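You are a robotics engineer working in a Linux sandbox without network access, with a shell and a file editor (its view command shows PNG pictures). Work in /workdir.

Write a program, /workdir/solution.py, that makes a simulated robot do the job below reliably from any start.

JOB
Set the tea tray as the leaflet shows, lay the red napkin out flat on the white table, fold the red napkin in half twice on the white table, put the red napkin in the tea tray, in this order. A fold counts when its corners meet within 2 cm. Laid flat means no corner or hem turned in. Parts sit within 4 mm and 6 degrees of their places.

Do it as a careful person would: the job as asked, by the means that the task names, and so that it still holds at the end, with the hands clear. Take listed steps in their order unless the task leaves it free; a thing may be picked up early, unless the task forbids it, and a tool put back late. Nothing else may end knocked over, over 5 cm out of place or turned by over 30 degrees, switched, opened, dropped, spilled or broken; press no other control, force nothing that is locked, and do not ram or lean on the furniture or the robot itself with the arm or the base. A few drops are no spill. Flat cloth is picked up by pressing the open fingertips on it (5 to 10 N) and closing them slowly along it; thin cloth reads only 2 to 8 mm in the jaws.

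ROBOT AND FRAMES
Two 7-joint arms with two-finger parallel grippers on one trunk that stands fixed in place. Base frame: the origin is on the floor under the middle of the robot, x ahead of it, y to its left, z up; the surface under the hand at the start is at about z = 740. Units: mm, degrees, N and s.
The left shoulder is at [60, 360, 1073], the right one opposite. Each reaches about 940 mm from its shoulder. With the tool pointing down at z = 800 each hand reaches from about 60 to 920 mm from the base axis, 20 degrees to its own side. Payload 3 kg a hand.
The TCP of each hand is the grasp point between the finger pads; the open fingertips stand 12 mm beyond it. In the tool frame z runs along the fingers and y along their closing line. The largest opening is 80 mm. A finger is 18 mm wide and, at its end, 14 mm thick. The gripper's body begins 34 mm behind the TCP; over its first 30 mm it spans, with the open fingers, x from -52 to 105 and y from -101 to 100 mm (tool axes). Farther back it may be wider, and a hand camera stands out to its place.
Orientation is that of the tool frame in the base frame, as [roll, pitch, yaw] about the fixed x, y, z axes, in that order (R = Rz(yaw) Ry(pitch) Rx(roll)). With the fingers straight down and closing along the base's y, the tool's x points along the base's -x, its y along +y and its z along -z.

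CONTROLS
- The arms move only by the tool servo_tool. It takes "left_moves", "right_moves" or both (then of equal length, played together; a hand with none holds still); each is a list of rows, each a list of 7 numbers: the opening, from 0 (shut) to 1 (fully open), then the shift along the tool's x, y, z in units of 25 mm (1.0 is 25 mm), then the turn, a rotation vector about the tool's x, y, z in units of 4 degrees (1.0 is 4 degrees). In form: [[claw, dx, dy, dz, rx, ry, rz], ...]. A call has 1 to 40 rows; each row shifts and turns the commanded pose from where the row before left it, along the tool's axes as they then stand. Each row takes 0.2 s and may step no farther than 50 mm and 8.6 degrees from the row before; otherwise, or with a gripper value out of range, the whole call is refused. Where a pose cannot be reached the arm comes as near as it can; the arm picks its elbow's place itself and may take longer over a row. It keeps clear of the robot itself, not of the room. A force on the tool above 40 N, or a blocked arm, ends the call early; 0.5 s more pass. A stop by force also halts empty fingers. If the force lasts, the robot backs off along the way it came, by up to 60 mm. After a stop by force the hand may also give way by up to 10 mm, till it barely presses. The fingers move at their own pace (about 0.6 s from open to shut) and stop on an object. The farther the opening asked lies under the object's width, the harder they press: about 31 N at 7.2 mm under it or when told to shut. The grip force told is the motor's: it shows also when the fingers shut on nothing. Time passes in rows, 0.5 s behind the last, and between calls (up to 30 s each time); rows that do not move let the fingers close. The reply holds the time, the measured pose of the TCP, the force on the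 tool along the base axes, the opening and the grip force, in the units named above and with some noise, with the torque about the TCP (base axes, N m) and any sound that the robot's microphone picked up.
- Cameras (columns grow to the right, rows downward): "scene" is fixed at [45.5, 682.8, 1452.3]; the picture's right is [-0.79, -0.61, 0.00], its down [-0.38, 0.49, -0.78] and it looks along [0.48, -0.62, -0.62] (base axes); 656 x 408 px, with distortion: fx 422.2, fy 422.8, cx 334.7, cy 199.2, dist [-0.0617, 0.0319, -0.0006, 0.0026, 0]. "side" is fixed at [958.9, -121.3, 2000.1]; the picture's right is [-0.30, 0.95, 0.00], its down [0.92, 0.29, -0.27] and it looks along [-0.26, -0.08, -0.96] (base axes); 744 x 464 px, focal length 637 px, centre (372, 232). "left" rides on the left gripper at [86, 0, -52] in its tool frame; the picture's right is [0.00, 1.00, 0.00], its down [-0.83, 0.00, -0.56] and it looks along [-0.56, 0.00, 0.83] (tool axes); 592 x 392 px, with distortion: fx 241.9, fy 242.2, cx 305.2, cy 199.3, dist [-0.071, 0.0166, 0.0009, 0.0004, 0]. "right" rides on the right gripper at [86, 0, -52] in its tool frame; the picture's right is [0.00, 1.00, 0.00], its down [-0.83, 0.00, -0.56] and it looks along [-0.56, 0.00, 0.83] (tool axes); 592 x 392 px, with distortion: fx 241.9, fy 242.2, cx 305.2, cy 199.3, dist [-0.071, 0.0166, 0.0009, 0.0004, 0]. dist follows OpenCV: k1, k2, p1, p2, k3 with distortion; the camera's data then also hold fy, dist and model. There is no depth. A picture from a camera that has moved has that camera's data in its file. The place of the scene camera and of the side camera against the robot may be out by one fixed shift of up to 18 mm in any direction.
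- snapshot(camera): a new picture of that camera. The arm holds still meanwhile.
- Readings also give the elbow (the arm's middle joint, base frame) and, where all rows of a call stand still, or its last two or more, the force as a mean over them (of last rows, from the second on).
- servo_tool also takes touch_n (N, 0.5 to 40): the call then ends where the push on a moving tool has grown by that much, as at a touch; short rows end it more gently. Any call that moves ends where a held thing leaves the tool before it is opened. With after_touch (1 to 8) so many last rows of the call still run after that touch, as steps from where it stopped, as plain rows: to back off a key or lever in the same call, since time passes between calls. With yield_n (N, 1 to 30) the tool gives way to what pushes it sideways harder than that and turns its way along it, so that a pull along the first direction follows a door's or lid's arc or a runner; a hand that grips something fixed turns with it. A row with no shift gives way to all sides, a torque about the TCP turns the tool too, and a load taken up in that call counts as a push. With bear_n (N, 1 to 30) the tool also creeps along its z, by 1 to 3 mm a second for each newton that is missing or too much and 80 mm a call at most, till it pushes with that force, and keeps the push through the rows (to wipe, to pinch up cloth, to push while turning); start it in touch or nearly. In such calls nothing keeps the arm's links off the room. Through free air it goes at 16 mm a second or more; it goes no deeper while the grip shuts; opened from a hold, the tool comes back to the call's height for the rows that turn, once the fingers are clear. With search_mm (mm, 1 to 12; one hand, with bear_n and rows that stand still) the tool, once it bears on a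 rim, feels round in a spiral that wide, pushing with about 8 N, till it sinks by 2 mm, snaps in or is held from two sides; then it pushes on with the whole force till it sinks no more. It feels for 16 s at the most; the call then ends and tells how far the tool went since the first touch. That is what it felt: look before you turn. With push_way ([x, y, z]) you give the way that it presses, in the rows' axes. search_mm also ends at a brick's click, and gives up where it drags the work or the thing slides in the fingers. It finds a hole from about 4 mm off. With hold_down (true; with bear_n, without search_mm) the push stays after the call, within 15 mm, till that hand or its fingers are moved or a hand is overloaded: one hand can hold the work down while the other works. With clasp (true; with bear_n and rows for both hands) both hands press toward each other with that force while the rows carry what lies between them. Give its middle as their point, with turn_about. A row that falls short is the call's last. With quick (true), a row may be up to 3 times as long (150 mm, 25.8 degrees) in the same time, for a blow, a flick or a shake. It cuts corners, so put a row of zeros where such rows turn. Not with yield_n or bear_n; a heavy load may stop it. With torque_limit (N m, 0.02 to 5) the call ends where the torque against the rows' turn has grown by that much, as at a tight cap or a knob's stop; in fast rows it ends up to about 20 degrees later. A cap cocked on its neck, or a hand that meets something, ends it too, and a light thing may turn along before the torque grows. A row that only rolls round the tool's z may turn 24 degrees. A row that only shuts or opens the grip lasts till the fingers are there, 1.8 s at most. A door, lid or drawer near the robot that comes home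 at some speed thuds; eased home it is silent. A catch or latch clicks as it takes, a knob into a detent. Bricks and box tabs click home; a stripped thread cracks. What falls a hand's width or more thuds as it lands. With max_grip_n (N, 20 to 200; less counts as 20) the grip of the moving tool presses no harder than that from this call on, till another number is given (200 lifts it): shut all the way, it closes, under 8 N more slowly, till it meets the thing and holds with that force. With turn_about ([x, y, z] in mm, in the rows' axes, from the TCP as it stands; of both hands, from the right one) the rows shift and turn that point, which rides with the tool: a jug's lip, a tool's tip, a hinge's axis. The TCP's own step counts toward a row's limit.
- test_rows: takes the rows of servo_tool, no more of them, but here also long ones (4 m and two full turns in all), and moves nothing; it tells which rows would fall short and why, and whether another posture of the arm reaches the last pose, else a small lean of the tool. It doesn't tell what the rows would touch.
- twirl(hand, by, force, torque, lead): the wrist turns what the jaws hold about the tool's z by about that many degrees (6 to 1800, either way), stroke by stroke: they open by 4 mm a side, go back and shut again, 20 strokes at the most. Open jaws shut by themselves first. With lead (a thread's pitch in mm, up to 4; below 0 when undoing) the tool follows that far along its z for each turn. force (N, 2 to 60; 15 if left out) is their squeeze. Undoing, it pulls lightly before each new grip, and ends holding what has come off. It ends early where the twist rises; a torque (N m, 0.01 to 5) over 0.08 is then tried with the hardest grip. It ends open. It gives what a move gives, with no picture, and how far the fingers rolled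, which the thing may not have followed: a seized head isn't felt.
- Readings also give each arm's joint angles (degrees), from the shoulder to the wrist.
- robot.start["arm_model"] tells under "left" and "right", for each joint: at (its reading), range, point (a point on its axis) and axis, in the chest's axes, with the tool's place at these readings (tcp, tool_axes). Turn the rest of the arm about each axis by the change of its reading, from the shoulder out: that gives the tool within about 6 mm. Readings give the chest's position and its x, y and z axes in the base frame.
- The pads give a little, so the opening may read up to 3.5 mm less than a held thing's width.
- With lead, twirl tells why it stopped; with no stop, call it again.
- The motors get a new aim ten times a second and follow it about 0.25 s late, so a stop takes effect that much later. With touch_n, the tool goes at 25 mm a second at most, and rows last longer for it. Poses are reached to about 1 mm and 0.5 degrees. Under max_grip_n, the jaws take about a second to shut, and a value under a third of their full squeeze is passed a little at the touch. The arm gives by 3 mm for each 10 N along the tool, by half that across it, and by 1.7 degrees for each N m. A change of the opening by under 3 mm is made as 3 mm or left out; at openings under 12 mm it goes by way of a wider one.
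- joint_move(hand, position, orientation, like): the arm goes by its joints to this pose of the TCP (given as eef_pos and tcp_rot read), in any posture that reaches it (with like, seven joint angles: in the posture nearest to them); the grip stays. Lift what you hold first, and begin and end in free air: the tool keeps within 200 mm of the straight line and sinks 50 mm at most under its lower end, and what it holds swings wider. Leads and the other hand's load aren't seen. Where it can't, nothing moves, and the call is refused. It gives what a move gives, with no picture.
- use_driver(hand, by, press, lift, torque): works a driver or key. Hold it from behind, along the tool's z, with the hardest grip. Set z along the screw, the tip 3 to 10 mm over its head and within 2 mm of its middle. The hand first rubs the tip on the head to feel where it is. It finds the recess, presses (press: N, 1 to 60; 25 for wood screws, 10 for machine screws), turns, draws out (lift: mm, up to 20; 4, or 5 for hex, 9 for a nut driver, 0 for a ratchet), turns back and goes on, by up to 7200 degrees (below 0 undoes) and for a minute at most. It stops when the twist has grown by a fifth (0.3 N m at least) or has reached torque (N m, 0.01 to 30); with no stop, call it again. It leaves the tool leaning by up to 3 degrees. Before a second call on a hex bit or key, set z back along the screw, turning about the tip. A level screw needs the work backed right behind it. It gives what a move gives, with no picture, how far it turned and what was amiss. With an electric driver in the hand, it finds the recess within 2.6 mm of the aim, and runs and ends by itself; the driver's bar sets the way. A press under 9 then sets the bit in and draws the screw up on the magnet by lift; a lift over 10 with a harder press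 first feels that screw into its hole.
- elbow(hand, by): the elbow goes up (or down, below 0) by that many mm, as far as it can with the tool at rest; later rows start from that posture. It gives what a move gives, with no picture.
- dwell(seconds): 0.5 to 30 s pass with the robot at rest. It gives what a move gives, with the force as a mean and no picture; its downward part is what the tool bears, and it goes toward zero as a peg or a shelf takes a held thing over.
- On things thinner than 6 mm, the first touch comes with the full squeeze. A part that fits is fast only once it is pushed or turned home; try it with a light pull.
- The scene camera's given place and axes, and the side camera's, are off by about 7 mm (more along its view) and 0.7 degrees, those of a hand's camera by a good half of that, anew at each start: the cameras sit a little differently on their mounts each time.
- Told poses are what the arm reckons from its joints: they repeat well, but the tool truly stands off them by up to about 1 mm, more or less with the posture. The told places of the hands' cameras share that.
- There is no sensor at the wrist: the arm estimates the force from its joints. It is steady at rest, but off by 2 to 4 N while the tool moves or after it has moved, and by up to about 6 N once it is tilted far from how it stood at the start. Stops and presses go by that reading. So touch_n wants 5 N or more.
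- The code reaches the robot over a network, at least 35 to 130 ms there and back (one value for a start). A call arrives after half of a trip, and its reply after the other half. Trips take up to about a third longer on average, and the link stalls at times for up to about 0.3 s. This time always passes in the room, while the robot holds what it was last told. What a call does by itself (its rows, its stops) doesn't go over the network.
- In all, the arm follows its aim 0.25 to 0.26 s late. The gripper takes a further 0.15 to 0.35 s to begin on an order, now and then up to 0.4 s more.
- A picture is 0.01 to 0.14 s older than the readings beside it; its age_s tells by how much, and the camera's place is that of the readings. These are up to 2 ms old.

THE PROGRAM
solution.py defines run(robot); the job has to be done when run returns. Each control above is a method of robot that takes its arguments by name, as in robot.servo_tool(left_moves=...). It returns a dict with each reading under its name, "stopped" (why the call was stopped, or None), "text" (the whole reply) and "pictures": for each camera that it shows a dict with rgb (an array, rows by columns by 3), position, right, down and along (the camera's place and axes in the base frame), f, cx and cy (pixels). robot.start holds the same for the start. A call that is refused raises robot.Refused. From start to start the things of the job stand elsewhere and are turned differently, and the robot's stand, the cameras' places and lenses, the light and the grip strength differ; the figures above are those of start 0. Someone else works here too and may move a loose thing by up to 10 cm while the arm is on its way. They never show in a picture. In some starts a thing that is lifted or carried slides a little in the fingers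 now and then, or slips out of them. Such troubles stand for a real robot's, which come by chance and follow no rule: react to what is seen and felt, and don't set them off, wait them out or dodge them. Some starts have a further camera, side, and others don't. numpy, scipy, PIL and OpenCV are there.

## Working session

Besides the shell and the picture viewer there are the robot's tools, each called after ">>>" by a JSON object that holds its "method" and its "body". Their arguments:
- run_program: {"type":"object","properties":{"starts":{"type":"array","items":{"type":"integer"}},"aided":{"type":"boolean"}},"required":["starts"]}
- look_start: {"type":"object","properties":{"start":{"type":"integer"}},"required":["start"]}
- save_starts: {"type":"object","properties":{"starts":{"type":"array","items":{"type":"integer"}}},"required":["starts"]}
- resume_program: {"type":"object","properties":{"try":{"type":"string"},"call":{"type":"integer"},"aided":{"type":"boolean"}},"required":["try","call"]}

Start 0 reads:
clock: 0.0
left_eef_pos: [620.9, 245.9, 1049.5]
left_tcp_rot: [180.0, 0.0, 180.0]
left_contact_force: [0.0, 0.0, 0.0]
left_wrist_torque: [0.0, 0.0, 0.0]
left_opening: 79.9
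left_finger_force: 0.0
left_joint angles: [7.0, 5.4, 4.6, 115.0, -0.5, 59.6, 11.9]
left_elbow: [170.0, 340.2, 1380.0]
right_eef_pos: [555.0, -266.2, 1016.5]
right_tcp_rot: [180.0, -0.1, 180.0]
right_contact_force: [0.0, 0.0, 0.0]
right_wrist_torque: [0.0, 0.0, 0.0]
right_opening: 79.9
right_finger_force: 0.1
right_joint angles: [5.7, -3.7, 5.0, 131.5, 0.4, 52.2, 10.4]
right_elbow: [121.1, -347.0, 1393.8]
chest position: [-0.2, -0.1, 1073.0]
chest axes: [[1.0, 0.0004, 0.0], [-0.0004, 1.0, 0.0], [0.0, 0.0, 1.0]]
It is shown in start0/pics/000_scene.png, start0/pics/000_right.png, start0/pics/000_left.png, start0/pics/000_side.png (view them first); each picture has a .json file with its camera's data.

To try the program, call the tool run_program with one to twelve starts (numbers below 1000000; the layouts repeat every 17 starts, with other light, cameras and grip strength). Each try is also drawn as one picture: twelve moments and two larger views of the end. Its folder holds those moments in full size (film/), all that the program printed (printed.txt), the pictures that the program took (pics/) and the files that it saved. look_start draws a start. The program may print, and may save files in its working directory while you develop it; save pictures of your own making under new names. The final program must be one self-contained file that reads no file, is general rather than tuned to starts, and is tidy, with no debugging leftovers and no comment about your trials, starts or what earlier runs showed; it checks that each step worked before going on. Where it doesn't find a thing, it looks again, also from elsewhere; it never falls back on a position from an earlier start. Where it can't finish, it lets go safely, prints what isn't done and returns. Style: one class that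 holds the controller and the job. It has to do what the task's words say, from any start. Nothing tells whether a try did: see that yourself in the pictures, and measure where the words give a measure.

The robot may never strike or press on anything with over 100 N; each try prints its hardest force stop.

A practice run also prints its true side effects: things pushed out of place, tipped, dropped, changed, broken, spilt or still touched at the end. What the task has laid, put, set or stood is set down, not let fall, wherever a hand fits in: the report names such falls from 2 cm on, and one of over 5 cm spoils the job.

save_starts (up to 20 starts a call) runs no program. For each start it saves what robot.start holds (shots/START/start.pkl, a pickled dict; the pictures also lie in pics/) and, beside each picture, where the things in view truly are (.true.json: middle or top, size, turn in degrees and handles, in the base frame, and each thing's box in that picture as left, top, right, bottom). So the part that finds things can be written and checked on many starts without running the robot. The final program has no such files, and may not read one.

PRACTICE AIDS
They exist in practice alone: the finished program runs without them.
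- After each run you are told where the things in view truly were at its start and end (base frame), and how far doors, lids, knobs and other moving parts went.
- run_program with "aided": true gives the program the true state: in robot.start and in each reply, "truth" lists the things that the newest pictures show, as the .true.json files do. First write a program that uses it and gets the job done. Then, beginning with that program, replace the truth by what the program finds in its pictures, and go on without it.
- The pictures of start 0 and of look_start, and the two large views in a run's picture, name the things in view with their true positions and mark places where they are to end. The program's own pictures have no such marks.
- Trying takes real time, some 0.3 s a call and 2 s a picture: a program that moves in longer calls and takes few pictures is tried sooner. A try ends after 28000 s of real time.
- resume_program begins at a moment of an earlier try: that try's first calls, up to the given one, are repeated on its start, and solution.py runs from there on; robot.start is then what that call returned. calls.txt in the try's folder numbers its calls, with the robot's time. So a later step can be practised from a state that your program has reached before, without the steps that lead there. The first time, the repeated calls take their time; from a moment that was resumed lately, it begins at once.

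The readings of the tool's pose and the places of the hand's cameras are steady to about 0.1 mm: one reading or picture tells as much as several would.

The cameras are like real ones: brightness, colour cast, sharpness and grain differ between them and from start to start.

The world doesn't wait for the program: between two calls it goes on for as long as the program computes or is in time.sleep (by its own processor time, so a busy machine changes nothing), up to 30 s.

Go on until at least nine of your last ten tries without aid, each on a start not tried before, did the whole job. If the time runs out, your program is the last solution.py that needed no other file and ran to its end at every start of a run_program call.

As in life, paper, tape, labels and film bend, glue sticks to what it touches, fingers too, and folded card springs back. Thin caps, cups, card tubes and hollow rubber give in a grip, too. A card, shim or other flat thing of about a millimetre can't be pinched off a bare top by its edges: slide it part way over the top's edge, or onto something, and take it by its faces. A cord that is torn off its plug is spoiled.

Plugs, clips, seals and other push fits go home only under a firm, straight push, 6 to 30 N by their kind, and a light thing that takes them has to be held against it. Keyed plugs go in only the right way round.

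```bash
cd /workdir; ls -laR . | head -50; cat start0/pics/*.json; nproc; free -g; python3 -V; pip list 2>/dev/null
```

```text
.:
total 16
drwxr-xr-x  4 agent agent 4096 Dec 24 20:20 .
drwxr-xr-x 22 root  root  4096 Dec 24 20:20 ..
drwxr-xr-x  2 agent agent 4096 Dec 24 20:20 pics
drwxr-xr-x  3 agent agent 4096 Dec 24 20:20 start0

./pics:
total 8
drwxr-xr-x 2 agent agent 4096 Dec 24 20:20 .
drwxr-xr-x 4 agent agent 4096 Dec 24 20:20 ..

./start0:
total 12
drwxr-xr-x 3 agent agent 4096 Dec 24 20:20 .
drwxr-xr-x 4 agent agent 4096 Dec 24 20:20 ..
drwxr-xr-x 2 agent agent 4096 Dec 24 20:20 pics

./start0/pics:
total 1468
drwxr-xr-x 2 agent agent   4096 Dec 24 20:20 .
drwxr-xr-x 3 agent agent   4096 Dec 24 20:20 ..
-rw-r--r-- 1 agent agent    271 Jan  1  1970 000_left.json
-rw-r--r-- 1 agent agent 353182 Jan  1  1970 000_left.png
-rw-r--r-- 1 agent agent    272 Jan  1  1970 000_right.json
-rw-r--r-- 1 agent agent 278747 Jan  1  1970 000_right.png
-rw-r--r-- 1 agent agent    274 Jan  1  1970 000_scene.json
-rw-r--r-- 1 agent agent 337911 Jan  1  1970 000_scene.png
-rw-r--r-- 1 agent agent    197 Jan  1  1970 000_side.json
-rw-r--r-- 1 agent agent 498360 Jan  1  1970 000_side.png
{"position": [535.1, 247.3, 1101.5], "right": [-0.0003, 1.0, 0.0018], "down": [0.8268, -0.0008, 0.5625], "along": [0.5625, 0.0017, -0.8268], "f": 241.9, "cx": 305.2, "cy": 199.3, "fy": 242.2, "dist": [-0.071, 0.0166, 0.0009, 0.0004, 0], "model": "radial", "age_s": 0.117}{"position": [468.8, -266.1, 1067.4], "right": [-0.0006, 1.0, 0.0015], "down": [0.8272, -0.0004, 0.5618], "along": [0.5618, 0.0016, -0.8272], "f": 241.9, "cx": 305.2, "cy": 199.3, "fy": 242.2, "dist": [-0.071, 0.0166, 0.0009, 0.0004, 0], "model": "radial", "age_s": 0.127}{"position": [45.5, 682.8, 1452.3], "right": [-0.7903, -0.6127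, 0.0], "down": [-0.3827, 0.4936, -0.781], "along": [0.4785, -0.6172, -0.6246], "f": 422.2, "cx": 334.7, "cy": 199.2, "fy": 422.8, "dist": [-0.0617, 0.0319, -0.0006, 0.0026, 0], "model": "radial", "age_s": 0.119}{"position": [958.9, -121.3, 2000.1], "right": [-0.2991, 0.9542, 0.0], "down": [0.9185, 0.2879, -0.2712], "along": [-0.2588, -0.0811, -0.9625], "f": 637.4, "cx": 372.0, "cy": 232.0, "age_s": 0.128}2
               total        used        free      shared  buff/cache   available
Mem:               3           0           3           0           0           3
Swap:              0           0           0
Python 3.13.15
```

View /workdir/start0/pics/000_scene.png

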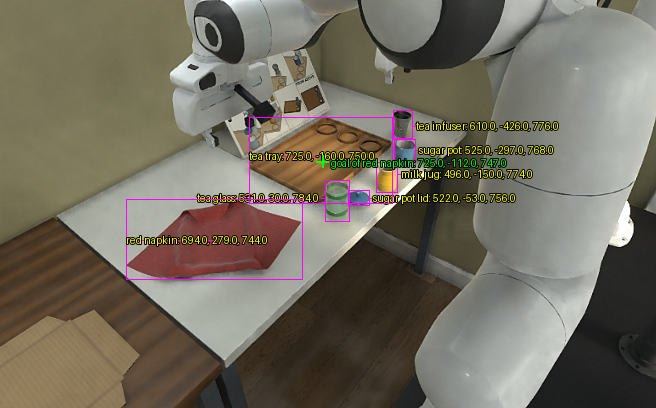

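View /workdir/start0/pics/000_side.png

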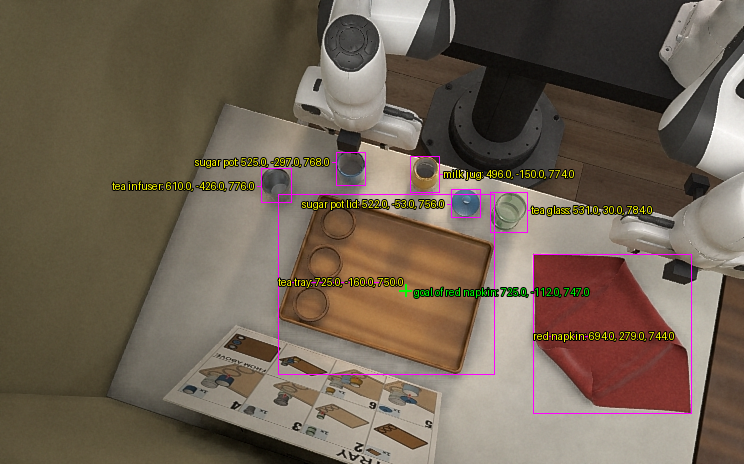

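View /workdir/start0/pics/000_left.png

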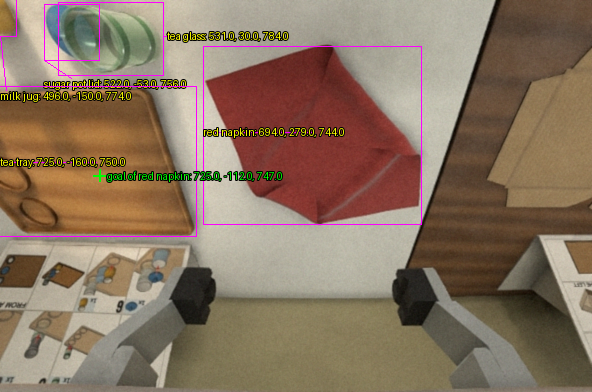

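View /workdir/start0/pics/000_right.png

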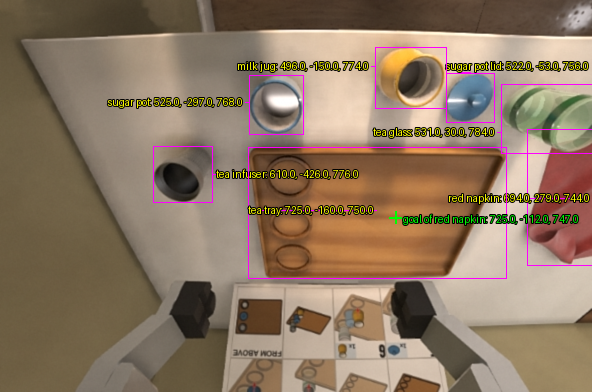

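>>> {"method": "save_starts", "body": {"starts": [0,1,2,3,4,5,6,7,8,9,10,11,12,13,14,15,16]}}

```text
shots/0: start.pkl, pics/000_scene.true.json, pics/000_right.true.json, pics/000_left.true.json, pics/000_side.true.json
shots/1: start.pkl, pics/000_scene.true.json, pics/000_right.true.json, pics/000_left.true.json, pics/000_side.true.json
shots/2: start.pkl, pics/000_scene.true.json, pics/000_right.true.json, pics/000_left.true.json, pics/000_side.true.json
shots/3: start.pkl, pics/000_scene.true.json, pics/000_right.true.json, pics/000_left.true.json, pics/000_side.true.json
shots/4: start.pkl, pics/000_scene.true.json, pics/000_right.true.json, pics/000_left.true.json, pics/000_side.true.json
shots/5: start.pkl, pics/000_scene.true.json, pics/000_right.true.json, pics/000_left.true.json, pics/000_side.true.json
shots/6: start.pkl, pics/000_scene.true.json, pics/000_right.true.json, pics/000_left.true.json, pics/000_side.true.json
shots/7: start.pkl, pics/000_scene.true.json, pics/000_right.true.json, pics/000_left.true.json, pics/000_side.true.json
shots/8: start.pkl, pics/000_scene.true.json, pics/000_right.true.json, pics/000_left.true.json, pics/000_side.true.json
shots/9: start.pkl, pics/000_scene.true.json, pics/000_right.true.json, pics/000_left.true.json, pics/000_side.true.json
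shots/10: start.pkl, pics/000_scene.true.json, pics/000_right.true.json, pics/000_left.true.json, pics/000_side.true.json
shots/11: start.pkl, pics/000_scene.true.json, pics/000_right.true.json, pics/000_left.true.json, pics/000_side.true.json
shots/12: start.pkl, pics/000_scene.true.json, pics/000_right.true.json, pics/000_left.true.json, pics/000_side.true.json
shots/13: start.pkl, pics/000_scene.true.json, pics/000_right.true.json, pics/000_left.true.json, pics/000_side.true.json
shots/14: start.pkl, pics/000_scene.true.json, pics/000_right.true.json, pics/000_left.true.json, pics/000_side.true.json
shots/15: start.pkl, pics/000_scene.true.json, pics/000_right.true.json, pics/000_left.true.json, pics/000_side.true.json
shots/16: start.pkl, pics/000_scene.true.json, pics/000_right.true.json, pics/000_left.true.json, pics/000_side.true.json
```

```bash
cd /workdir; python3 -c "
import numpy, scipy, cv2, PIL
print(numpy.__version__, scipy.__version__, cv2.__version__, PIL.__version__)
"; python3 -c "import matplotlib"; python3 -c "import mujoco"; python3 -c "import skimage"; which gcc g++
```

```text
2.3.5 1.16.1 4.12.0 12.3.0Traceback (most recent call last):
  File "<string>", line 1, in <module>
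    import matplotlib
ModuleNotFoundError: No module named 'matplotlib'
Traceback (most recent call last):
  File "<string>", line 1, in <module>
    import skimage
ModuleNotFoundError: No module named 'skimage'
which: no gcc in (/usr/local/sbin:/usr/local/bin:/usr/sbin:/usr/bin:/sbin:/bin)
which: no g++ in (/usr/local/sbin:/usr/local/bin:/usr/sbin:/usr/bin:/sbin:/bin)
```

```bash
cd /workdir; ls shots/0 shots/0/pics shots/1/pics; cat shots/0/pics/000_scene.true.json; echo; python3 -c "
import pickle
d=pickle.load(open('shots/0/start.pkl','rb'))
for k,v in d.items():
    if k=='pictures':
        for c,p in v.items(): print(c,{a:(b if a!='rgb' else b.shape) for a,b in p.items()})
    else: print(k,':',v)
"
```

```text
shots/0:
pics
start.pkl

shots/0/pics:
000_left.json
000_left.png
000_left.true.json
000_right.json
000_right.png
000_right.true.json
000_scene.json
000_scene.png
000_scene.true.json
000_side.json
000_side.png
000_side.true.json

shots/1/pics:
000_left.json
000_left.png
000_left.true.json
000_right.json
000_right.png
000_right.true.json
000_scene.json
000_scene.png
000_scene.true.json
000_side.json
000_side.png
000_side.true.json
{"time_s": 0.0, "things": [{"name": "tea glass", "centre": [531.0, 30.0, 784.0], "size": [58.0, 57.0, 88.0], "yaw": -82.0, "tilt": 0, "foot_top_z": [740.0, 828.0], "box": [325, 180, 349, 221]}, {"name": "tea infuser", "centre": [610.0, -426.0, 776.0], "size": [56.0, 56.0, 72.0], "yaw": -148.0, "tilt": 0, "foot_top_z": [740.0, 812.0], "box": [393, 110, 412, 138]}, {"name": "sugar pot", "centre": [525.0, -297.0, 768.0], "size": [58.0, 57.0, 55.0], "yaw": -134.0, "tilt": 0, "foot_top_z": [740.0, 795.0], "box": [394, 139, 415, 165]}, {"name": "sugar pot lid", "centre": [522.0, -53.0, 756.0], "size": [58.0, 58.0, 32.0], "yaw": 75.0, "tilt":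 0, "foot_top_z": [740.0, 771.0], "box": [348, 190, 369, 205]}, {"name": "milk jug", "centre": [496.0, -150.0, 774.0], "size": [57.0, 56.0, 69.0], "yaw": 91.0, "tilt": 0, "foot_top_z": [740.0, 809.0], "box": [376, 162, 397, 192]}, {"name": "red napkin", "centre": [694.0, 279.0, 744.0], "corners": [[544.0, 281.0, 751.0], [583.0, 105.0, 741.0], [830.0, 265.0, 748.0], [798.0, 460.0, 741.0]], "top_z": 765.0, "own_corners": [[735.0, 251.0, 741.0], [798.0, 460.0, 741.0], [662.0, 246.0, 741.0], [583.0, 105.0, 741.0]], "lies_open": 0.7, "box": [126, 199, 302, 279]}, {"name": "white table", "top": [775.0, -67.0, 740.0], "size": [1070.0, 626.0], "yaw": 90.0}, {"name": "tea tray", "top": [725.0, -112.0, 747.0], "size": [256.0, 254.0], "yaw": -90.0}, {"name": "tea tray", "centre": [725.0, -160.0, 750.0], "size": [370.0, 270.0, 20.0], "yaw": -90.0, "tilt": 0, "foot_top_z": [740.0, 760.0], "box": [249, 117, 392, 203]}]}
stopped : None
text : clock: 0.0
left_eef_pos: [620.9, 245.9, 1049.5]
left_tcp_rot: [180.0, 0.0, 180.0]
left_contact_force: [0.0, 0.0, 0.0]
left_wrist_torque: [0.0, 0.0, 0.0]
left_opening: 79.9
left_finger_force: 0.0
left_joint angles: [7.0, 5.4, 4.6, 115.0, -0.5, 59.6, 11.9]
left_elbow: [170.0, 340.2, 1380.0]
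right_eef_pos: [555.0, -266.2, 1016.5]
right_tcp_rot: [180.0, -0.1, 180.0]
right_contact_force: [0.0, 0.0, 0.0]
right_wrist_torque: [0.0, 0.0, 0.0]
right_opening: 79.9
right_finger_force: 0.1
right_joint angles: [5.7, -3.7, 5.0, 131.5, 0.4, 52.2, 10.4]
right_elbow: [121.1, -347.0, 1393.8]
chest position: [-0.2, -0.1, 1073.0]
chest axes: [[1.0, 0.0004, 0.0], [-0.0004, 1.0, 0.0], [0.0, 0.0, 1.0]]
clock : 0.0
left_eef_pos : [620.9, 245.9, 1049.5]
left_tcp_rot : [180.0, 0.0, 180.0]
left_contact_force : [0.0, 0.0, 0.0]
left_wrist_torque : [0.0, 0.0, 0.0]
left_opening : 79.9
left_finger_force : 0.0
left_joint angles : [7.0, 5.4, 4.6, 115.0, -0.5, 59.6, 11.9]
left_elbow : [170.0, 340.2, 1380.0]
right_eef_pos : [555.0, -266.2, 1016.5]
right_tcp_rot : [180.0, -0.1, 180.0]
right_contact_force : [0.0, 0.0, 0.0]
right_wrist_torque : [0.0, 0.0, 0.0]
right_opening : 79.9
right_finger_force : 0.1
right_joint angles : [5.7, -3.7, 5.0, 131.5, 0.4, 52.2, 10.4]
right_elbow : [121.1, -347.0, 1393.8]
chest position : [-0.2, -0.1, 1073.0]
chest axes : [[1.0, 0.0004, 0.0], [-0.0004, 1.0, 0.0], [0.0, 0.0, 1.0]]
scene {'position': array([  45.5,  682.8, 1452.3]), 'right': array([-0.7903, -0.6127,  0.    ]), 'down': array([-0.3827,  0.4936, -0.781 ]), 'along': array([ 0.4785, -0.6172, -0.6246]), 'f': 422.2, 'cx': 334.7, 'cy': 199.2, 'fy': 422.8, 'dist': array([-0.0617,  0.0319, -0.0006,  0.0026,  0.    ]), 'model': 'radial', 'age_s': 0.119, 'rgb': (408, 656, 3)}
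right {'position': array([ 468.8, -266.1, 1067.4]), 'right': array([-6.0e-04,  1.0e+00,  1.5e-03]), 'down': array([ 8.272e-01, -4.000e-04,  5.618e-01]), 'along': array([ 0.5618,  0.0016, -0.8272]), 'f': 241.9, 'cx': 305.2, 'cy': 199.3, 'fy': 242.2, 'dist': array([-0.071 ,  0.0166,  0.0009,  0.0004,  0.    ]), 'model': 'radial', 'age_s': 0.127, 'rgb': (392, 592, 3)}
left {'position': array([ 535.1,  247.3, 1101.5]), 'right': array([-3.0e-04,  1.0e+00,  1.8e-03]), 'down': array([ 8.268e-01, -8.000e-04,  5.625e-01]), 'along': array([ 0.5625,  0.0017, -0.8268]), 'f': 241.9, 'cx': 305.2, 'cy': 199.3, 'fy': 242.2, 'dist': array([-0.071 ,  0.0166,  0.0009,  0.0004,  0.    ]), 'model': 'radial', 'age_s': 0.117, 'rgb': (392, 592, 3)}
side {'position': array([ 958.9, -121.3, 2000.1]), 'right': array([-0.2991,  0.9542,  0.    ]), 'down': array([ 0.9185,  0.2879, -0.2712]), 'along': array([-0.2588, -0.0811, -0.9625]), 'f': 637.4, 'cx': 372.0, 'cy': 232.0, 'age_s': 0.128, 'rgb': (464, 744, 3)}
arm_model : {'left': {'at': [7.04, 5.4, 4.59, 115.01, -0.53, 59.63, 11.86], 'range': [[-164.0, 164.0], [-99.0, 99.0], [-164.0, 164.0], [6.0, 174.0], [-164.0, 164.0], [-33.0, 179.0], [-209.0, 119.0]], 'point': [[60.0, 360.0, 0.0], [60.0, 360.0, 0.0], [89.5, 356.3, 314.6], [170.0, 339.8, 306.9], [535.1, 263.7, 183.7], [535.1, 263.7, 183.7], [621.2, 245.7, 76.6]], 'axis': [[0.0, 0.0, -1.0], [0.1226, 0.9925, 0.0], [-0.0935, 0.0116, -0.9956], [0.2014, 0.9795, -0.0075], [-0.8441, 0.1774, 0.506], [0.2059, 0.9786, 0.0004], [0.0004, -0.0005, 1.0]], 'slides': [False, False, False, False, False, False, False], 'tcp': [621.1, 245.7, -23.4], 'tool_axes': [[-1.0, 0.0004, 0.0004], [0.0004, 1.0, 0.0005], [-0.0004, 0.0005, -1.0]]}, 'right': {'at': [5.66, -3.72, 5.02, 131.52, 0.42, 52.25, 10.43], 'range': [[-164.0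, 164.0], [-99.0, 99.0], [-164.0, 164.0], [6.0, 174.0], [-164.0, 164.0], [-33.0, 179.0], [-209.0, 119.0]], 'point': [[60.0, -360.0, 0.0], [60.0, -360.0, 0.0], [39.6, -362.0, 315.3], [120.5, -346.7, 320.7], [468.5, -282.1, 150.4], [468.5, -282.1, 150.4], [554.9, -266.2, 43.3]], 'axis': [[0.0, 0.0, 1.0], [-0.0987, 0.9951, 0.0], [-0.0645, -0.0064, 0.9979], [-0.1852, 0.9827, -0.0057], [0.777, 0.1429, -0.6131], [-0.1808, 0.9835, 0.0001], [-0.0011, -0.0001, -1.0]], 'slides': [False, False, False, False, False, False, False], 'tcp': [554.8, -266.2, -56.7], 'tool_axes': [[-1.0, 0.0002, 0.0011], [0.0002, 1.0, -0.0001], [-0.0011, -0.0001, -1.0]]}}
```

```bash
cd /workdir; mkdir -p dev v; cat > dev/mont.py <<'E'
import sys,cv2,numpy as np
def mont(ims,cols,out,scale=1.0,labels=None):
    ims=[cv2.imread(i) if isinstance(i,str) else i for i in ims]
    ims=[cv2.resize(i,None,fx=scale,fy=scale,interpolation=cv2.INTER_AREA if scale<1 else cv2.INTER_CUBIC) if scale!=1 else i.copy() for i in ims]
    h=max(i.shape[0] for i in ims);w=max(i.shape[1] for i in ims)
    rows=(len(ims)+cols-1)//cols
    M=np.zeros((rows*h,cols*w,3),np.uint8)
    for k,i in enumerate(ims):
        if i.ndim==2: i=cv2.cvtColor(i,cv2.COLOR_GRAY2BGR)
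        if labels: cv2.putText(i,str(labels[k]),(4,16),0,0.5,(0,255,255),1)
        M[k//cols*h:k//cols*h+i.shape[0],k%cols*w:k%cols*w+i.shape[1]]=i
    cv2.imwrite(out,M)
if __name__=='__main__':
    mont(sys.argv[4:],int(sys.argv[2]),sys.argv[1],float(sys.argv[3]),labels=[a.replace('pics/','')[-28:] for a in sys.argv[4:]])
E
python3 dev/mont.py v/a.png 3 1 shots/{0,1,2,3,4,5,6,7,8}/pics/000_scene.png; python3 dev/mont.py v/b.png 3 1 shots/{9,10,11,12,13,14,15,16}/pics/000_scene.png
```

```text
(no output)
```

View /workdir/v/a.png

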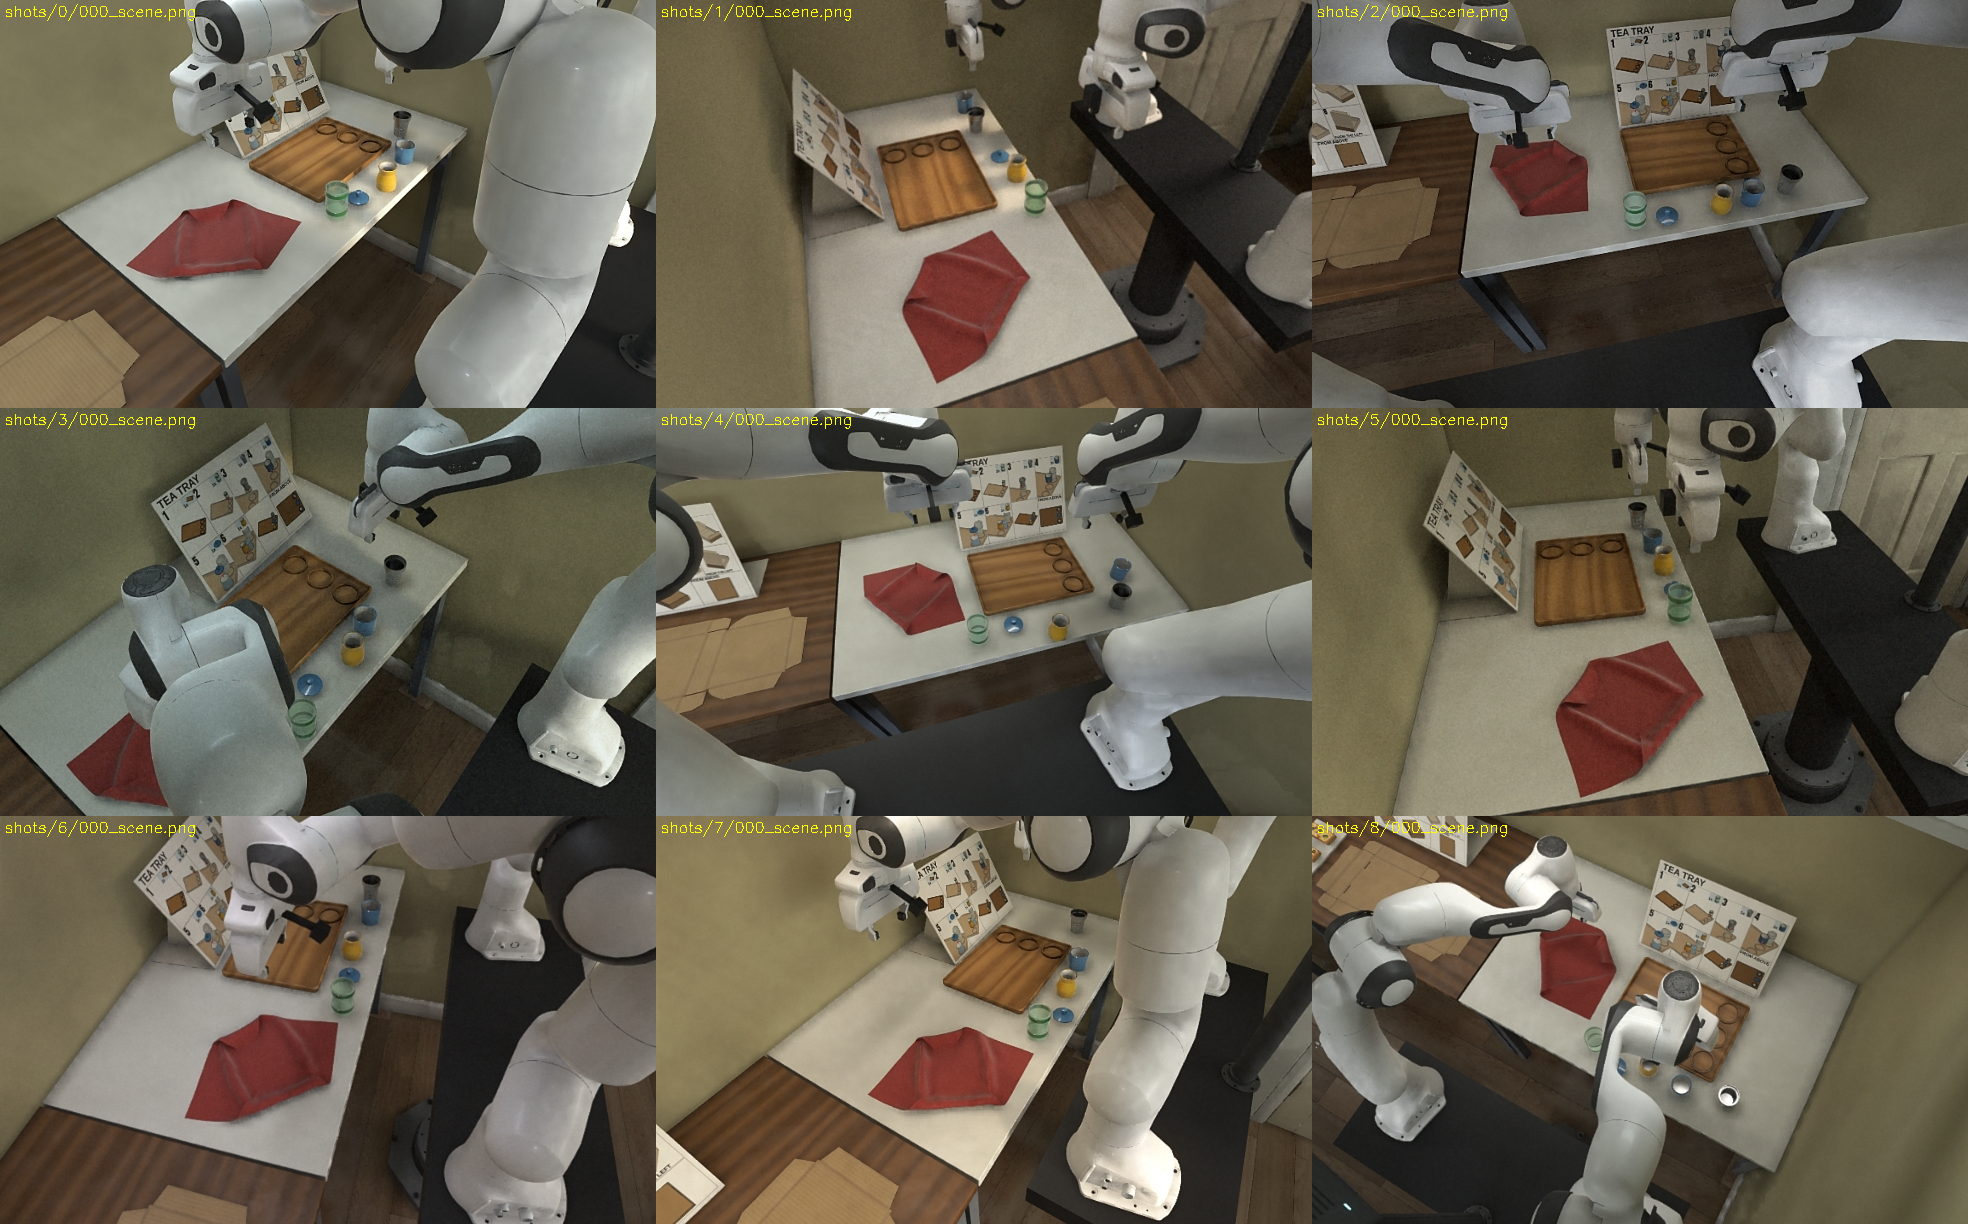

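View /workdir/v/b.png

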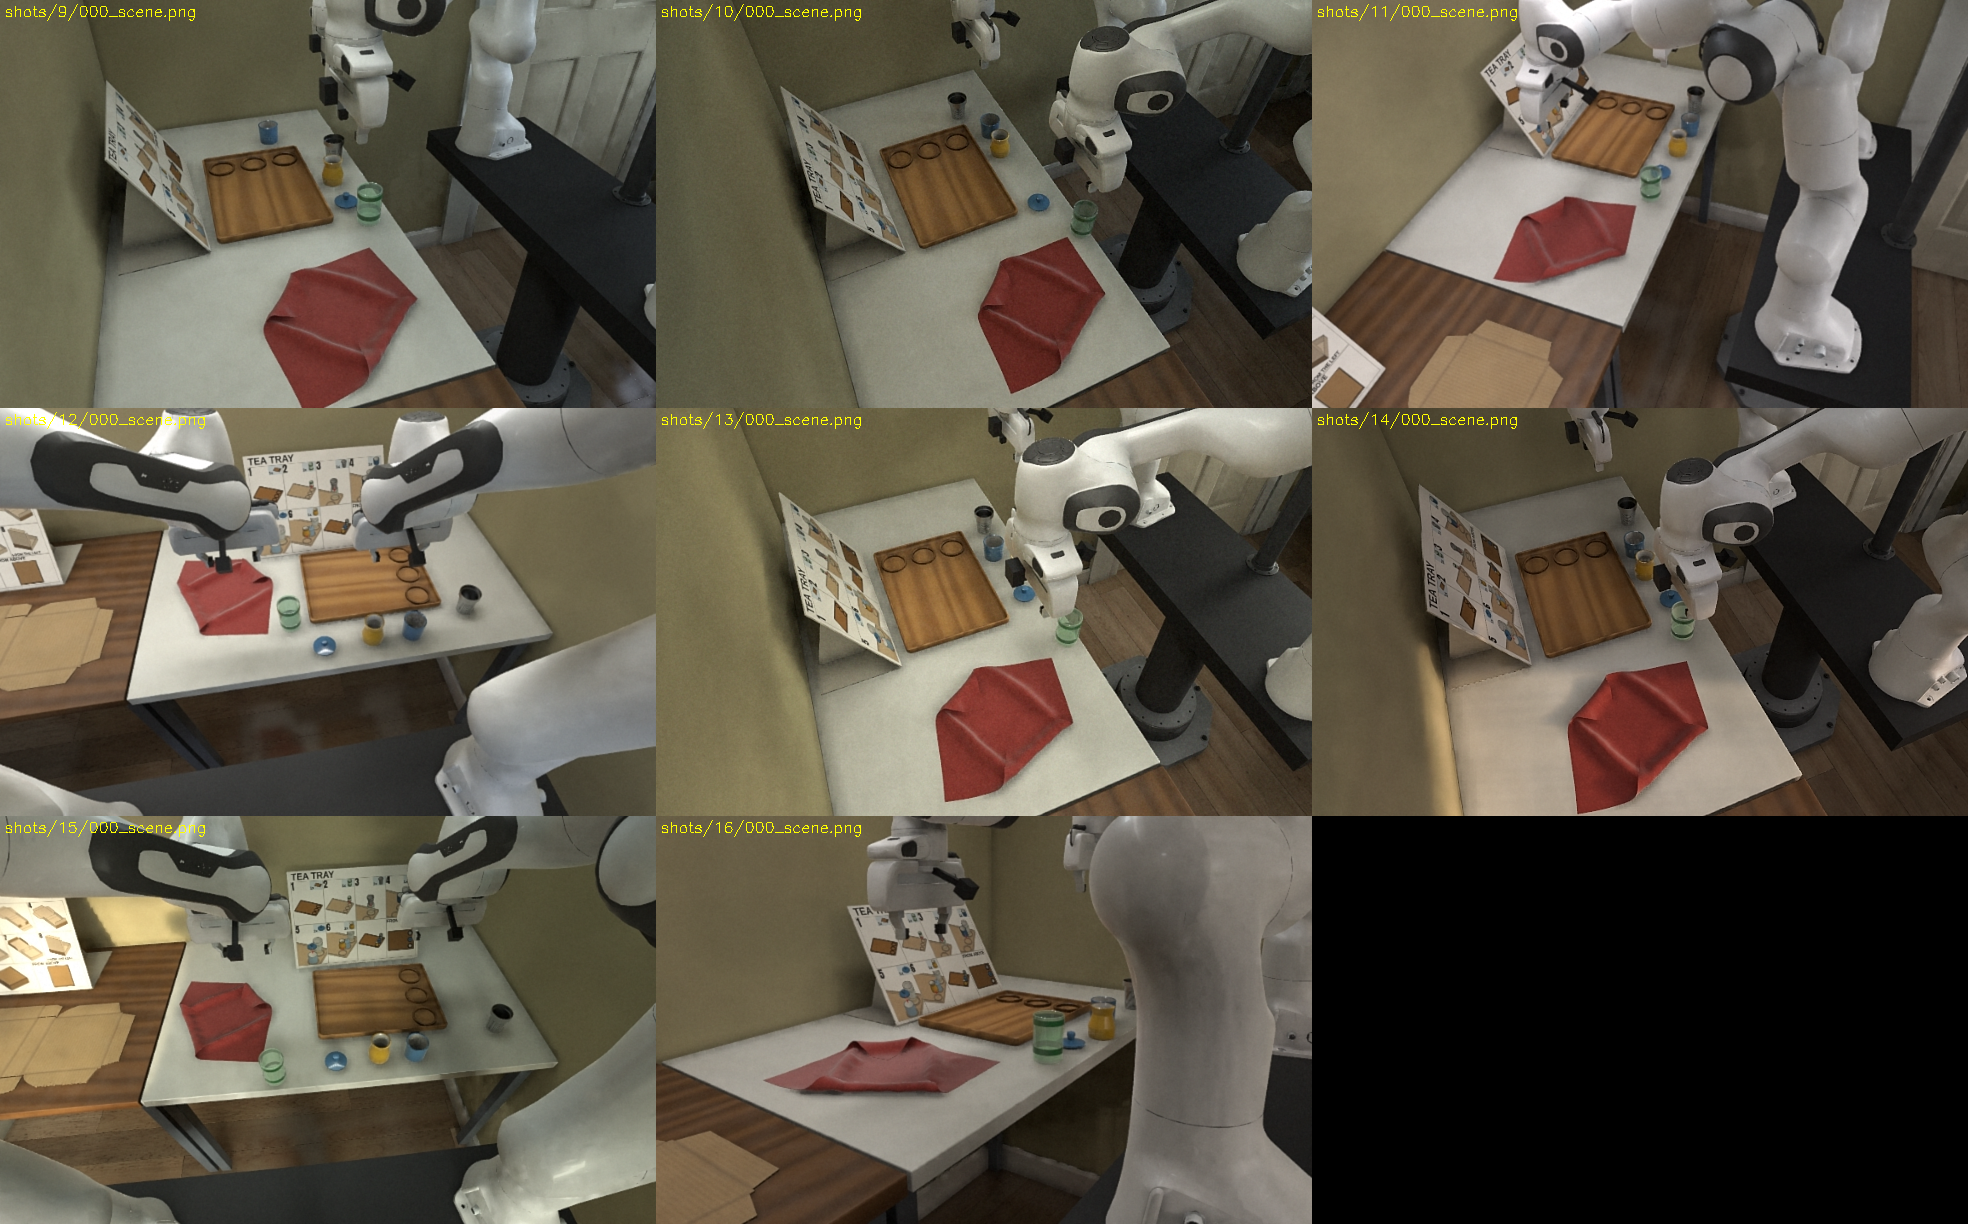

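```bash
cd /workdir; cat > dev/tr.py <<'E'
import json,glob,pickle
for s in range(17):
    T={}
    for f in glob.glob(f'shots/{s}/pics/*.true.json'):
        for t in json.load(open(f))['things']:
            T[t['name']+('_top' if 'top' in t else '')]=t
    d=pickle.load(open(f'shots/{s}/start.pkl','rb'))
    print('==',s,list(d['pictures']),d['left_eef_pos'],d['right_eef_pos'],d['chest position'], 'f',d['pictures']['left']['f'])
    for k,t in T.items():
        print('  ',k,*[t[a] for a in ('centre','top','size','yaw','own_corners','lies_open','top_z') if a in t])
E
python3 dev/tr.py | sed 's/\.0//g'
```

```text
== 0 ['scene', 'right', 'left', 'side'] [620.9, 245.9, 1049.5] [555, -266.2, 1016.5] [-0.2, -0.1, 1073] f 241.9
   tea glass [531, 30, 784] [58, 57, 88] -82
   tea infuser [610, -426, 776] [56, 56, 72] -148
   sugar pot [525, -297, 768] [58, 57, 55] -134
   sugar pot lid [522, -53, 756] [58, 58, 32] 75
   milk jug [496, -150, 774] [57, 56, 69] 91
   red napkin [694, 279, 744] [[735, 251, 741], [798, 460, 741], [662, 246, 741], [583, 105, 741]] 0.7 765
   white table_top [775, -67, 740] [1070, 626] 90
   tea tray_top [725, -112, 747] [256, 254] -90
   tea tray [725, -160, 750] [370, 270, 20] -90
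== 1 ['scene', 'right', 'left', 'side'] [405.8, 63.1, 1062.1] [570.1, -387.8, 1023.7] [0, -0, 1073] f 241.9
   tea glass [505, -33, 784] [58, 57, 88] 56
   tea infuser [534, -444, 776] [56, 56, 72] 124
   sugar pot [532, -573, 768] [58, 57, 55] -118
   sugar pot lid [513, -275, 756] [58, 58, 32] -137
   milk jug [499, -177, 774] [57, 56, 69] 156
   red napkin [755, 161, 744] [[794, 128, 741], [869, 336, 741], [722, 130, 741], [634, -7, 741]] 0.71 765
   white table_top [775, -167, 740] [1070, 626] 90
   tea tray_top [725, -212, 747] [256, 254] -90
   tea tray [725, -260, 750] [370, 270, 20] -90
== 2 ['scene', 'right', 'left', 'side'] [563.7, 103.1, 980.1] [457.1, -373.2, 1070.2] [-0, 0.2, 1073] f 241.9
   tea glass [459, -109, 784] [58, 57, 88] 72
   tea infuser [479, -538, 776] [56, 56, 72] -97
   sugar pot [464, -427, 768] [58, 57, 55] -91
   sugar pot lid [456, -192, 756] [58, 58, 32] 86
   milk jug [457, -340, 774] [57, 56, 69] -67
   red napkin [684, 133, 744] [[712, 90, 741], [843, 268, 741], [643, 113, 741], [520, 8, 741]] 0.71 765
   white table_top [725, -217, 740] [1070, 626] 90
   tea tray_top [675, -262, 747] [256, 254] -90
   tea tray [675, -310, 750] [370, 270, 20] -90
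   pizza box lid flap [608, 440, 741]
== 3 ['scene', 'right', 'left', 'side'] [573.9, 134.3, 1008.3] [531, -359.6, 1064.9] [0.1, -0.1, 1073.3] f 241.9
   tea glass [481, -27, 784] [58, 57, 88] -146
   tea infuser [570, -508, 776] [56, 56, 72] 27
   sugar pot [539, -332, 768] [58, 57, 55] 103
   sugar pot lid [539, -120, 756] [58, 58, 32] -78
   milk jug [511, -244, 774] [57, 56, 69] 112
   red napkin [669, 195, 744] [[701, 156, 741], [819, 341, 741], [630, 172, 741], [514, 59, 741]] 0.71 765
   white table_top [775, -167, 740] [1070, 626] 90
   tea tray_top [725, -212, 747] [256, 254] -90
   tea tray [725, -260, 750] [370, 270, 20] -90
== 4 ['scene', 'right', 'left', 'side'] [563.7, -32.1, 1045.3] [449.8, -440.1, 1028.4] [0.1, -0.1, 1073] f 241.9
   tea glass [372, -89, 784] [58, 57, 88] 69
   tea infuser [379, -534, 776] [56, 56, 72] -179
   sugar pot [490, -608, 768] [58, 57, 55] -135
   sugar pot lid [388, -200, 756] [58, 58, 32] 163
   milk jug [329, -315, 774] [57, 56, 69] 27
   red napkin [588, 85, 744] [[623, 48, 741], [724, 243, 741], [551, 58, 741], [447, -65, 741]] 0.7 765
   white table_top [625, -217, 740] [1070, 626] 90
   tea tray_top [575, -262, 747] [256, 254] -90
   tea tray [575, -310, 750] [370, 270, 20] -90
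== 5 ['scene', 'right', 'left', 'side'] [483.1, 47.7, 1040.8] [528.3, -319, 978.9] [0, 0.1, 1073] f 241.9
   tea glass [466, -47, 784] [58, 57, 88] -137
   tea infuser [492, -502, 776] [56, 56, 72] -153
   sugar pot [471, -365, 768] [58, 57, 55] -169
   sugar pot lid [452, -154, 756] [58, 58, 32] -41
   milk jug [461, -252, 774] [57, 56, 69] 153
   red napkin [624, 192, 744] [[663, 162, 741], [733, 370, 741], [591, 160, 741], [507, 21, 741]] 0.71 765
   white table_top [725, -167, 740] [1070, 626] 90
   tea tray_top [675, -212, 747] [256, 254] -90
   tea tray [675, -260, 750] [370, 270, 20] -90
   leaflet [948, -350, 873] [420, 193, 265] -90
== 6 ['scene', 'right', 'left', 'side'] [513.7, 166.2, 1048.3] [519.1, -309.1, 1041.7] [0.2, 0, 1073] f 241.9
   tea glass [416, 10, 784] [58, 57, 88] 124
   tea infuser [437, -465, 776] [56, 56, 72] 53
   sugar pot [417, -356, 768] [58, 57, 55] 29
   sugar pot lid [424, -104, 756] [58, 58, 32] 105
   milk jug [437, -193, 774] [57, 56, 69] 101
   red napkin [546, 214, 744] [[584, 180, 741], [671, 381, 741], [512, 185, 741], [416, 53, 741]] 0.7 765
   white table_top [675, -117, 740] [1070, 626] 90
   tea tray_top [625, -162, 747] [256, 254] -90
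   tea tray [625, -210, 750] [370, 270, 20] -90
   leaflet [891, -250, 873] [420, 193, 265] -87
== 7 ['scene', 'right', 'left', 'side'] [636.9, 262, 1056.1] [539.2, -263.1, 1058.8] [-0.1, 0.2, 1072.9] f 241.9
   tea glass [322, 116, 784] [58, 57, 88] -125
   tea infuser [422, -413, 776] [56, 56, 72] 170
   sugar pot [341, -216, 768] [58, 57, 55] 89
   sugar pot lid [290, 19, 756] [58, 58, 32] -133
   milk jug [325, -80, 774] [57, 56, 69] 97
   red napkin [443, 328, 744] [[479, 292, 741], [579, 486, 741], [406, 302, 741], [301, 178, 741]] 0.7 765
   white table_top [575, -17, 740] [1070, 626] 90
   tea tray_top [525, -62, 747] [256, 254] -90
   leaflet [782, -232, 873] [420, 193, 265] -88
   tea tray [525, -110, 750] [370, 270, 20] -90
== 8 ['scene', 'right', 'left', 'side'] [673.2, 164.8, 1002.8] [478, -262.5, 1073.5] [-0, 0.1, 1073.1] f 241.9
   tea glass [434, -35, 784] [58, 57, 88] 114
   tea infuser [467, -451, 776] [56, 56, 72] 146
   sugar pot [435, -319, 768] [58, 57, 55] 94
   sugar pot lid [401, -123, 756] [58, 58, 32] 77
   milk jug [443, -208, 774] [57, 56, 69] -90
   red napkin [637, 171, 744] [[671, 133, 741], [777, 326, 741], [600, 146, 741], [492, 25, 741]] 0.7 765
   white table_top [675, -117, 740] [1070, 626] 90
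   tea tray_top [625, -162, 747] [256, 254] -90
   tea tray [625, -210, 750] [370, 270, 20] -90
   leaflet [892, -188, 873] [420, 193, 265] -89
== 9 ['scene', 'right', 'left', 'side'] [608.3, 20.8, 1064.9] [502.8, -434.9, 1003.8] [-0.2, 0, 1073] f 241.9
   tea glass [511, -114, 784] [58, 57, 88] -93
   tea infuser [504, -400, 776] [56, 56, 72] 177
   sugar pot [654, -578, 768] [58, 57, 55] -51
   sugar pot lid [539, -194, 756] [58, 58, 32] 80
   milk jug [540, -300, 774] [57, 56, 69] 167
   red napkin [666, 147, 744] [[705, 116, 741], [780, 322, 741], [633, 117, 741], [545, -21, 741]] 0.7 765
   white table_top [775, -217, 740] [1070, 626] 90
   tea tray_top [725, -262, 747] [256, 254] -90
   tea tray [725, -310, 750] [370, 270, 20] -90
== 10 ['scene', 'right', 'left', 'side'] [505.2, 130.9, 1054.2] [543.8, -282.4, 1074] [-0.1, -0.1, 1073] f 241.9
   tea glass [419, 82, 784] [58, 57, 88] -104
   tea infuser [539, -453, 776] [56, 56, 72] 56
   sugar pot [481, -341, 768] [58, 57, 55] 2
   sugar pot lid [477, -37, 756] [58, 58, 32] 53
   milk jug [488, -256, 774] [57, 56, 69] -174
   red napkin [611, 226, 744] [[643, 189, 741], [757, 375, 741], [572, 202, 741], [460, 85, 741]] 0.72 765
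   white table_top [725, -117, 740] [1070, 626] 90
   tea tray_top [675, -162, 747] [256, 254] -90
   tea tray [675, -210, 750] [370, 270, 20] -90
== 11 ['scene', 'right', 'left', 'side'] [668.3, 192.9, 1047.9] [542.8, -263.8, 980.5] [-0.2, 0, 1072.9] f 241.9
   tea glass [480, 73, 784] [58, 57, 88] 149
   tea infuser [482, -365, 776] [56, 56, 72] 76
   sugar pot [462, -239, 768] [58, 57, 55] 86
   sugar pot lid [483, -22, 756] [58, 58, 32] 60
   milk jug [468, -133, 774] [57, 56, 69] -178
   red napkin [622, 289, 744] [[662, 258, 741], [736, 464, 741], [589, 257, 741], [503, 120, 741]] 0.71 765
   white table_top [725, -67, 740] [1070, 626] 90
   tea tray_top [675, -112, 747] [256, 254] -90
   tea tray [675, -160, 750] [370, 270, 20] -90
   leaflet [934, -174, 873] [420, 193, 265] -87
== 12 ['scene', 'right', 'left', 'side'] [480, 72, 1012.3] [463.8, -271.4, 986.4] [0, 0, 1072.9] f 241.9
   tea glass [501, -24, 784] [58, 57, 88] 87
   tea infuser [470, -502, 776] [56, 56, 72] -30
   sugar pot [420, -335, 768] [58, 57, 55] 45
   sugar pot lid [414, -101, 756] [58, 58, 32] 109
   milk jug [423, -228, 774] [57, 56, 69] 96
   red napkin [651, 157, 744] [[678, 115, 741], [816, 285, 741], [609, 139, 741], [481, 39, 741]] 0.7 765
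   white table_top [675, -167, 740] [1070, 626] 90
   tea tray_top [625, -212, 747] [256, 254] -90
   tea tray [625, -260, 750] [370, 270, 20] -90
   leaflet [874, -157, 873] [420, 193, 265] -90
== 13 ['scene', 'right', 'left', 'side'] [632.7, 103.4, 1054.3] [475.4, -368.4, 1049.1] [0.1, 0.1, 1073.1] f 241.9
   tea glass [483, 23, 784] [58, 57, 88] 166
   tea infuser [520, -437, 776] [56, 56, 72] -164
   sugar pot [536, -322, 768] [58, 57, 55] 90
   sugar pot lid [519, -148, 756] [58, 58, 32] 93
   milk jug [498, -230, 774] [57, 56, 69] 91
   red napkin [716, 169, 744] [[741, 126, 741], [888, 288, 741], [674, 153, 741], [541, 59, 741]] 0.71 765
   white table_top [775, -167, 740] [1070, 626] 90
   tea tray_top [725, -212, 747] [256, 254] -90
   tea tray [725, -260, 750] [370, 270, 20] -90
== 14 ['scene', 'right', 'left', 'side'] [532.8, 145.7, 984.7] [581.3, -251.6, 1073] [-0.1, 0.2, 1073] f 241.9
   tea glass [481, 67, 784] [58, 57, 88] -71
   tea infuser [461, -375, 776] [56, 56, 72] 50
   sugar pot [489, -244, 768] [58, 57, 55] -4
   sugar pot lid [465, -39, 756] [58, 58, 32] 179
   milk jug [492, -153, 774] [57, 56, 69] -2
   red napkin [674, 262, 744] [[701, 220, 741], [841, 389, 741], [633, 244, 741], [504, 146, 741]] 0.7 765
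   white table_top [725, -67, 740] [1070, 626] 90
   tea tray_top [675, -112, 747] [256, 254] -90
   tea tray [675, -160, 750] [370, 270, 20] -90
   leaflet [935, -184, 873] [420, 193, 265] -92
== 15 ['scene', 'right', 'left', 'side'] [534.1, 118.5, 1034.5] [601.7, -332.7, 992.7] [-0.2, -0.1, 1072.8] f 241.9
   tea glass [387, 93, 784] [58, 57, 88] 110
   tea infuser [482, -530, 776] [56, 56, 72] -104
   sugar pot [420, -278, 768] [58, 57, 55] 53
   sugar pot lid [415, -66, 756] [58, 58, 32] 69
   milk jug [424, -181, 774] [57, 56, 69] 98
   red napkin [605, 247, 744] [[632, 204, 741], [772, 373, 741], [563, 229, 741], [435, 131, 741]] 0.71 765
   white table_top [675, -117, 740] [1070, 626] 90
   tea tray_top [625, -162, 747] [256, 254] -90
   tea tray [625, -210, 750] [370, 270, 20] -90
   leaflet [895, -180, 873] [420, 193, 265] -88
== 16 ['scene', 'right', 'left', 'side'] [556.3, 168.4, 987.3] [471.2, -295.6, 1048.9] [0.1, 0.1, 1073] f 241.9
   tea glass [406, 2, 784] [58, 57, 88] 94
   tea infuser [416, -468, 776] [56, 56, 72] -29
   sugar pot [425, -294, 768] [58, 57, 55] 115
   sugar pot lid [407, -94, 756] [58, 58, 32] 47
   milk jug [382, -188, 774] [57, 56, 69] -86
   red napkin [613, 210, 744] [[648, 173, 741], [750, 368, 741], [577, 184, 741], [471, 61, 741]] 0.71 765
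   white table_top [675, -117, 740] [1070, 626] 90
   tea tray_top [625, -162, 747] [256, 254] -90
   tea tray [625, -210, 750] [370, 270, 20] -90
   pizza box lid flap [558, 540, 741]
```

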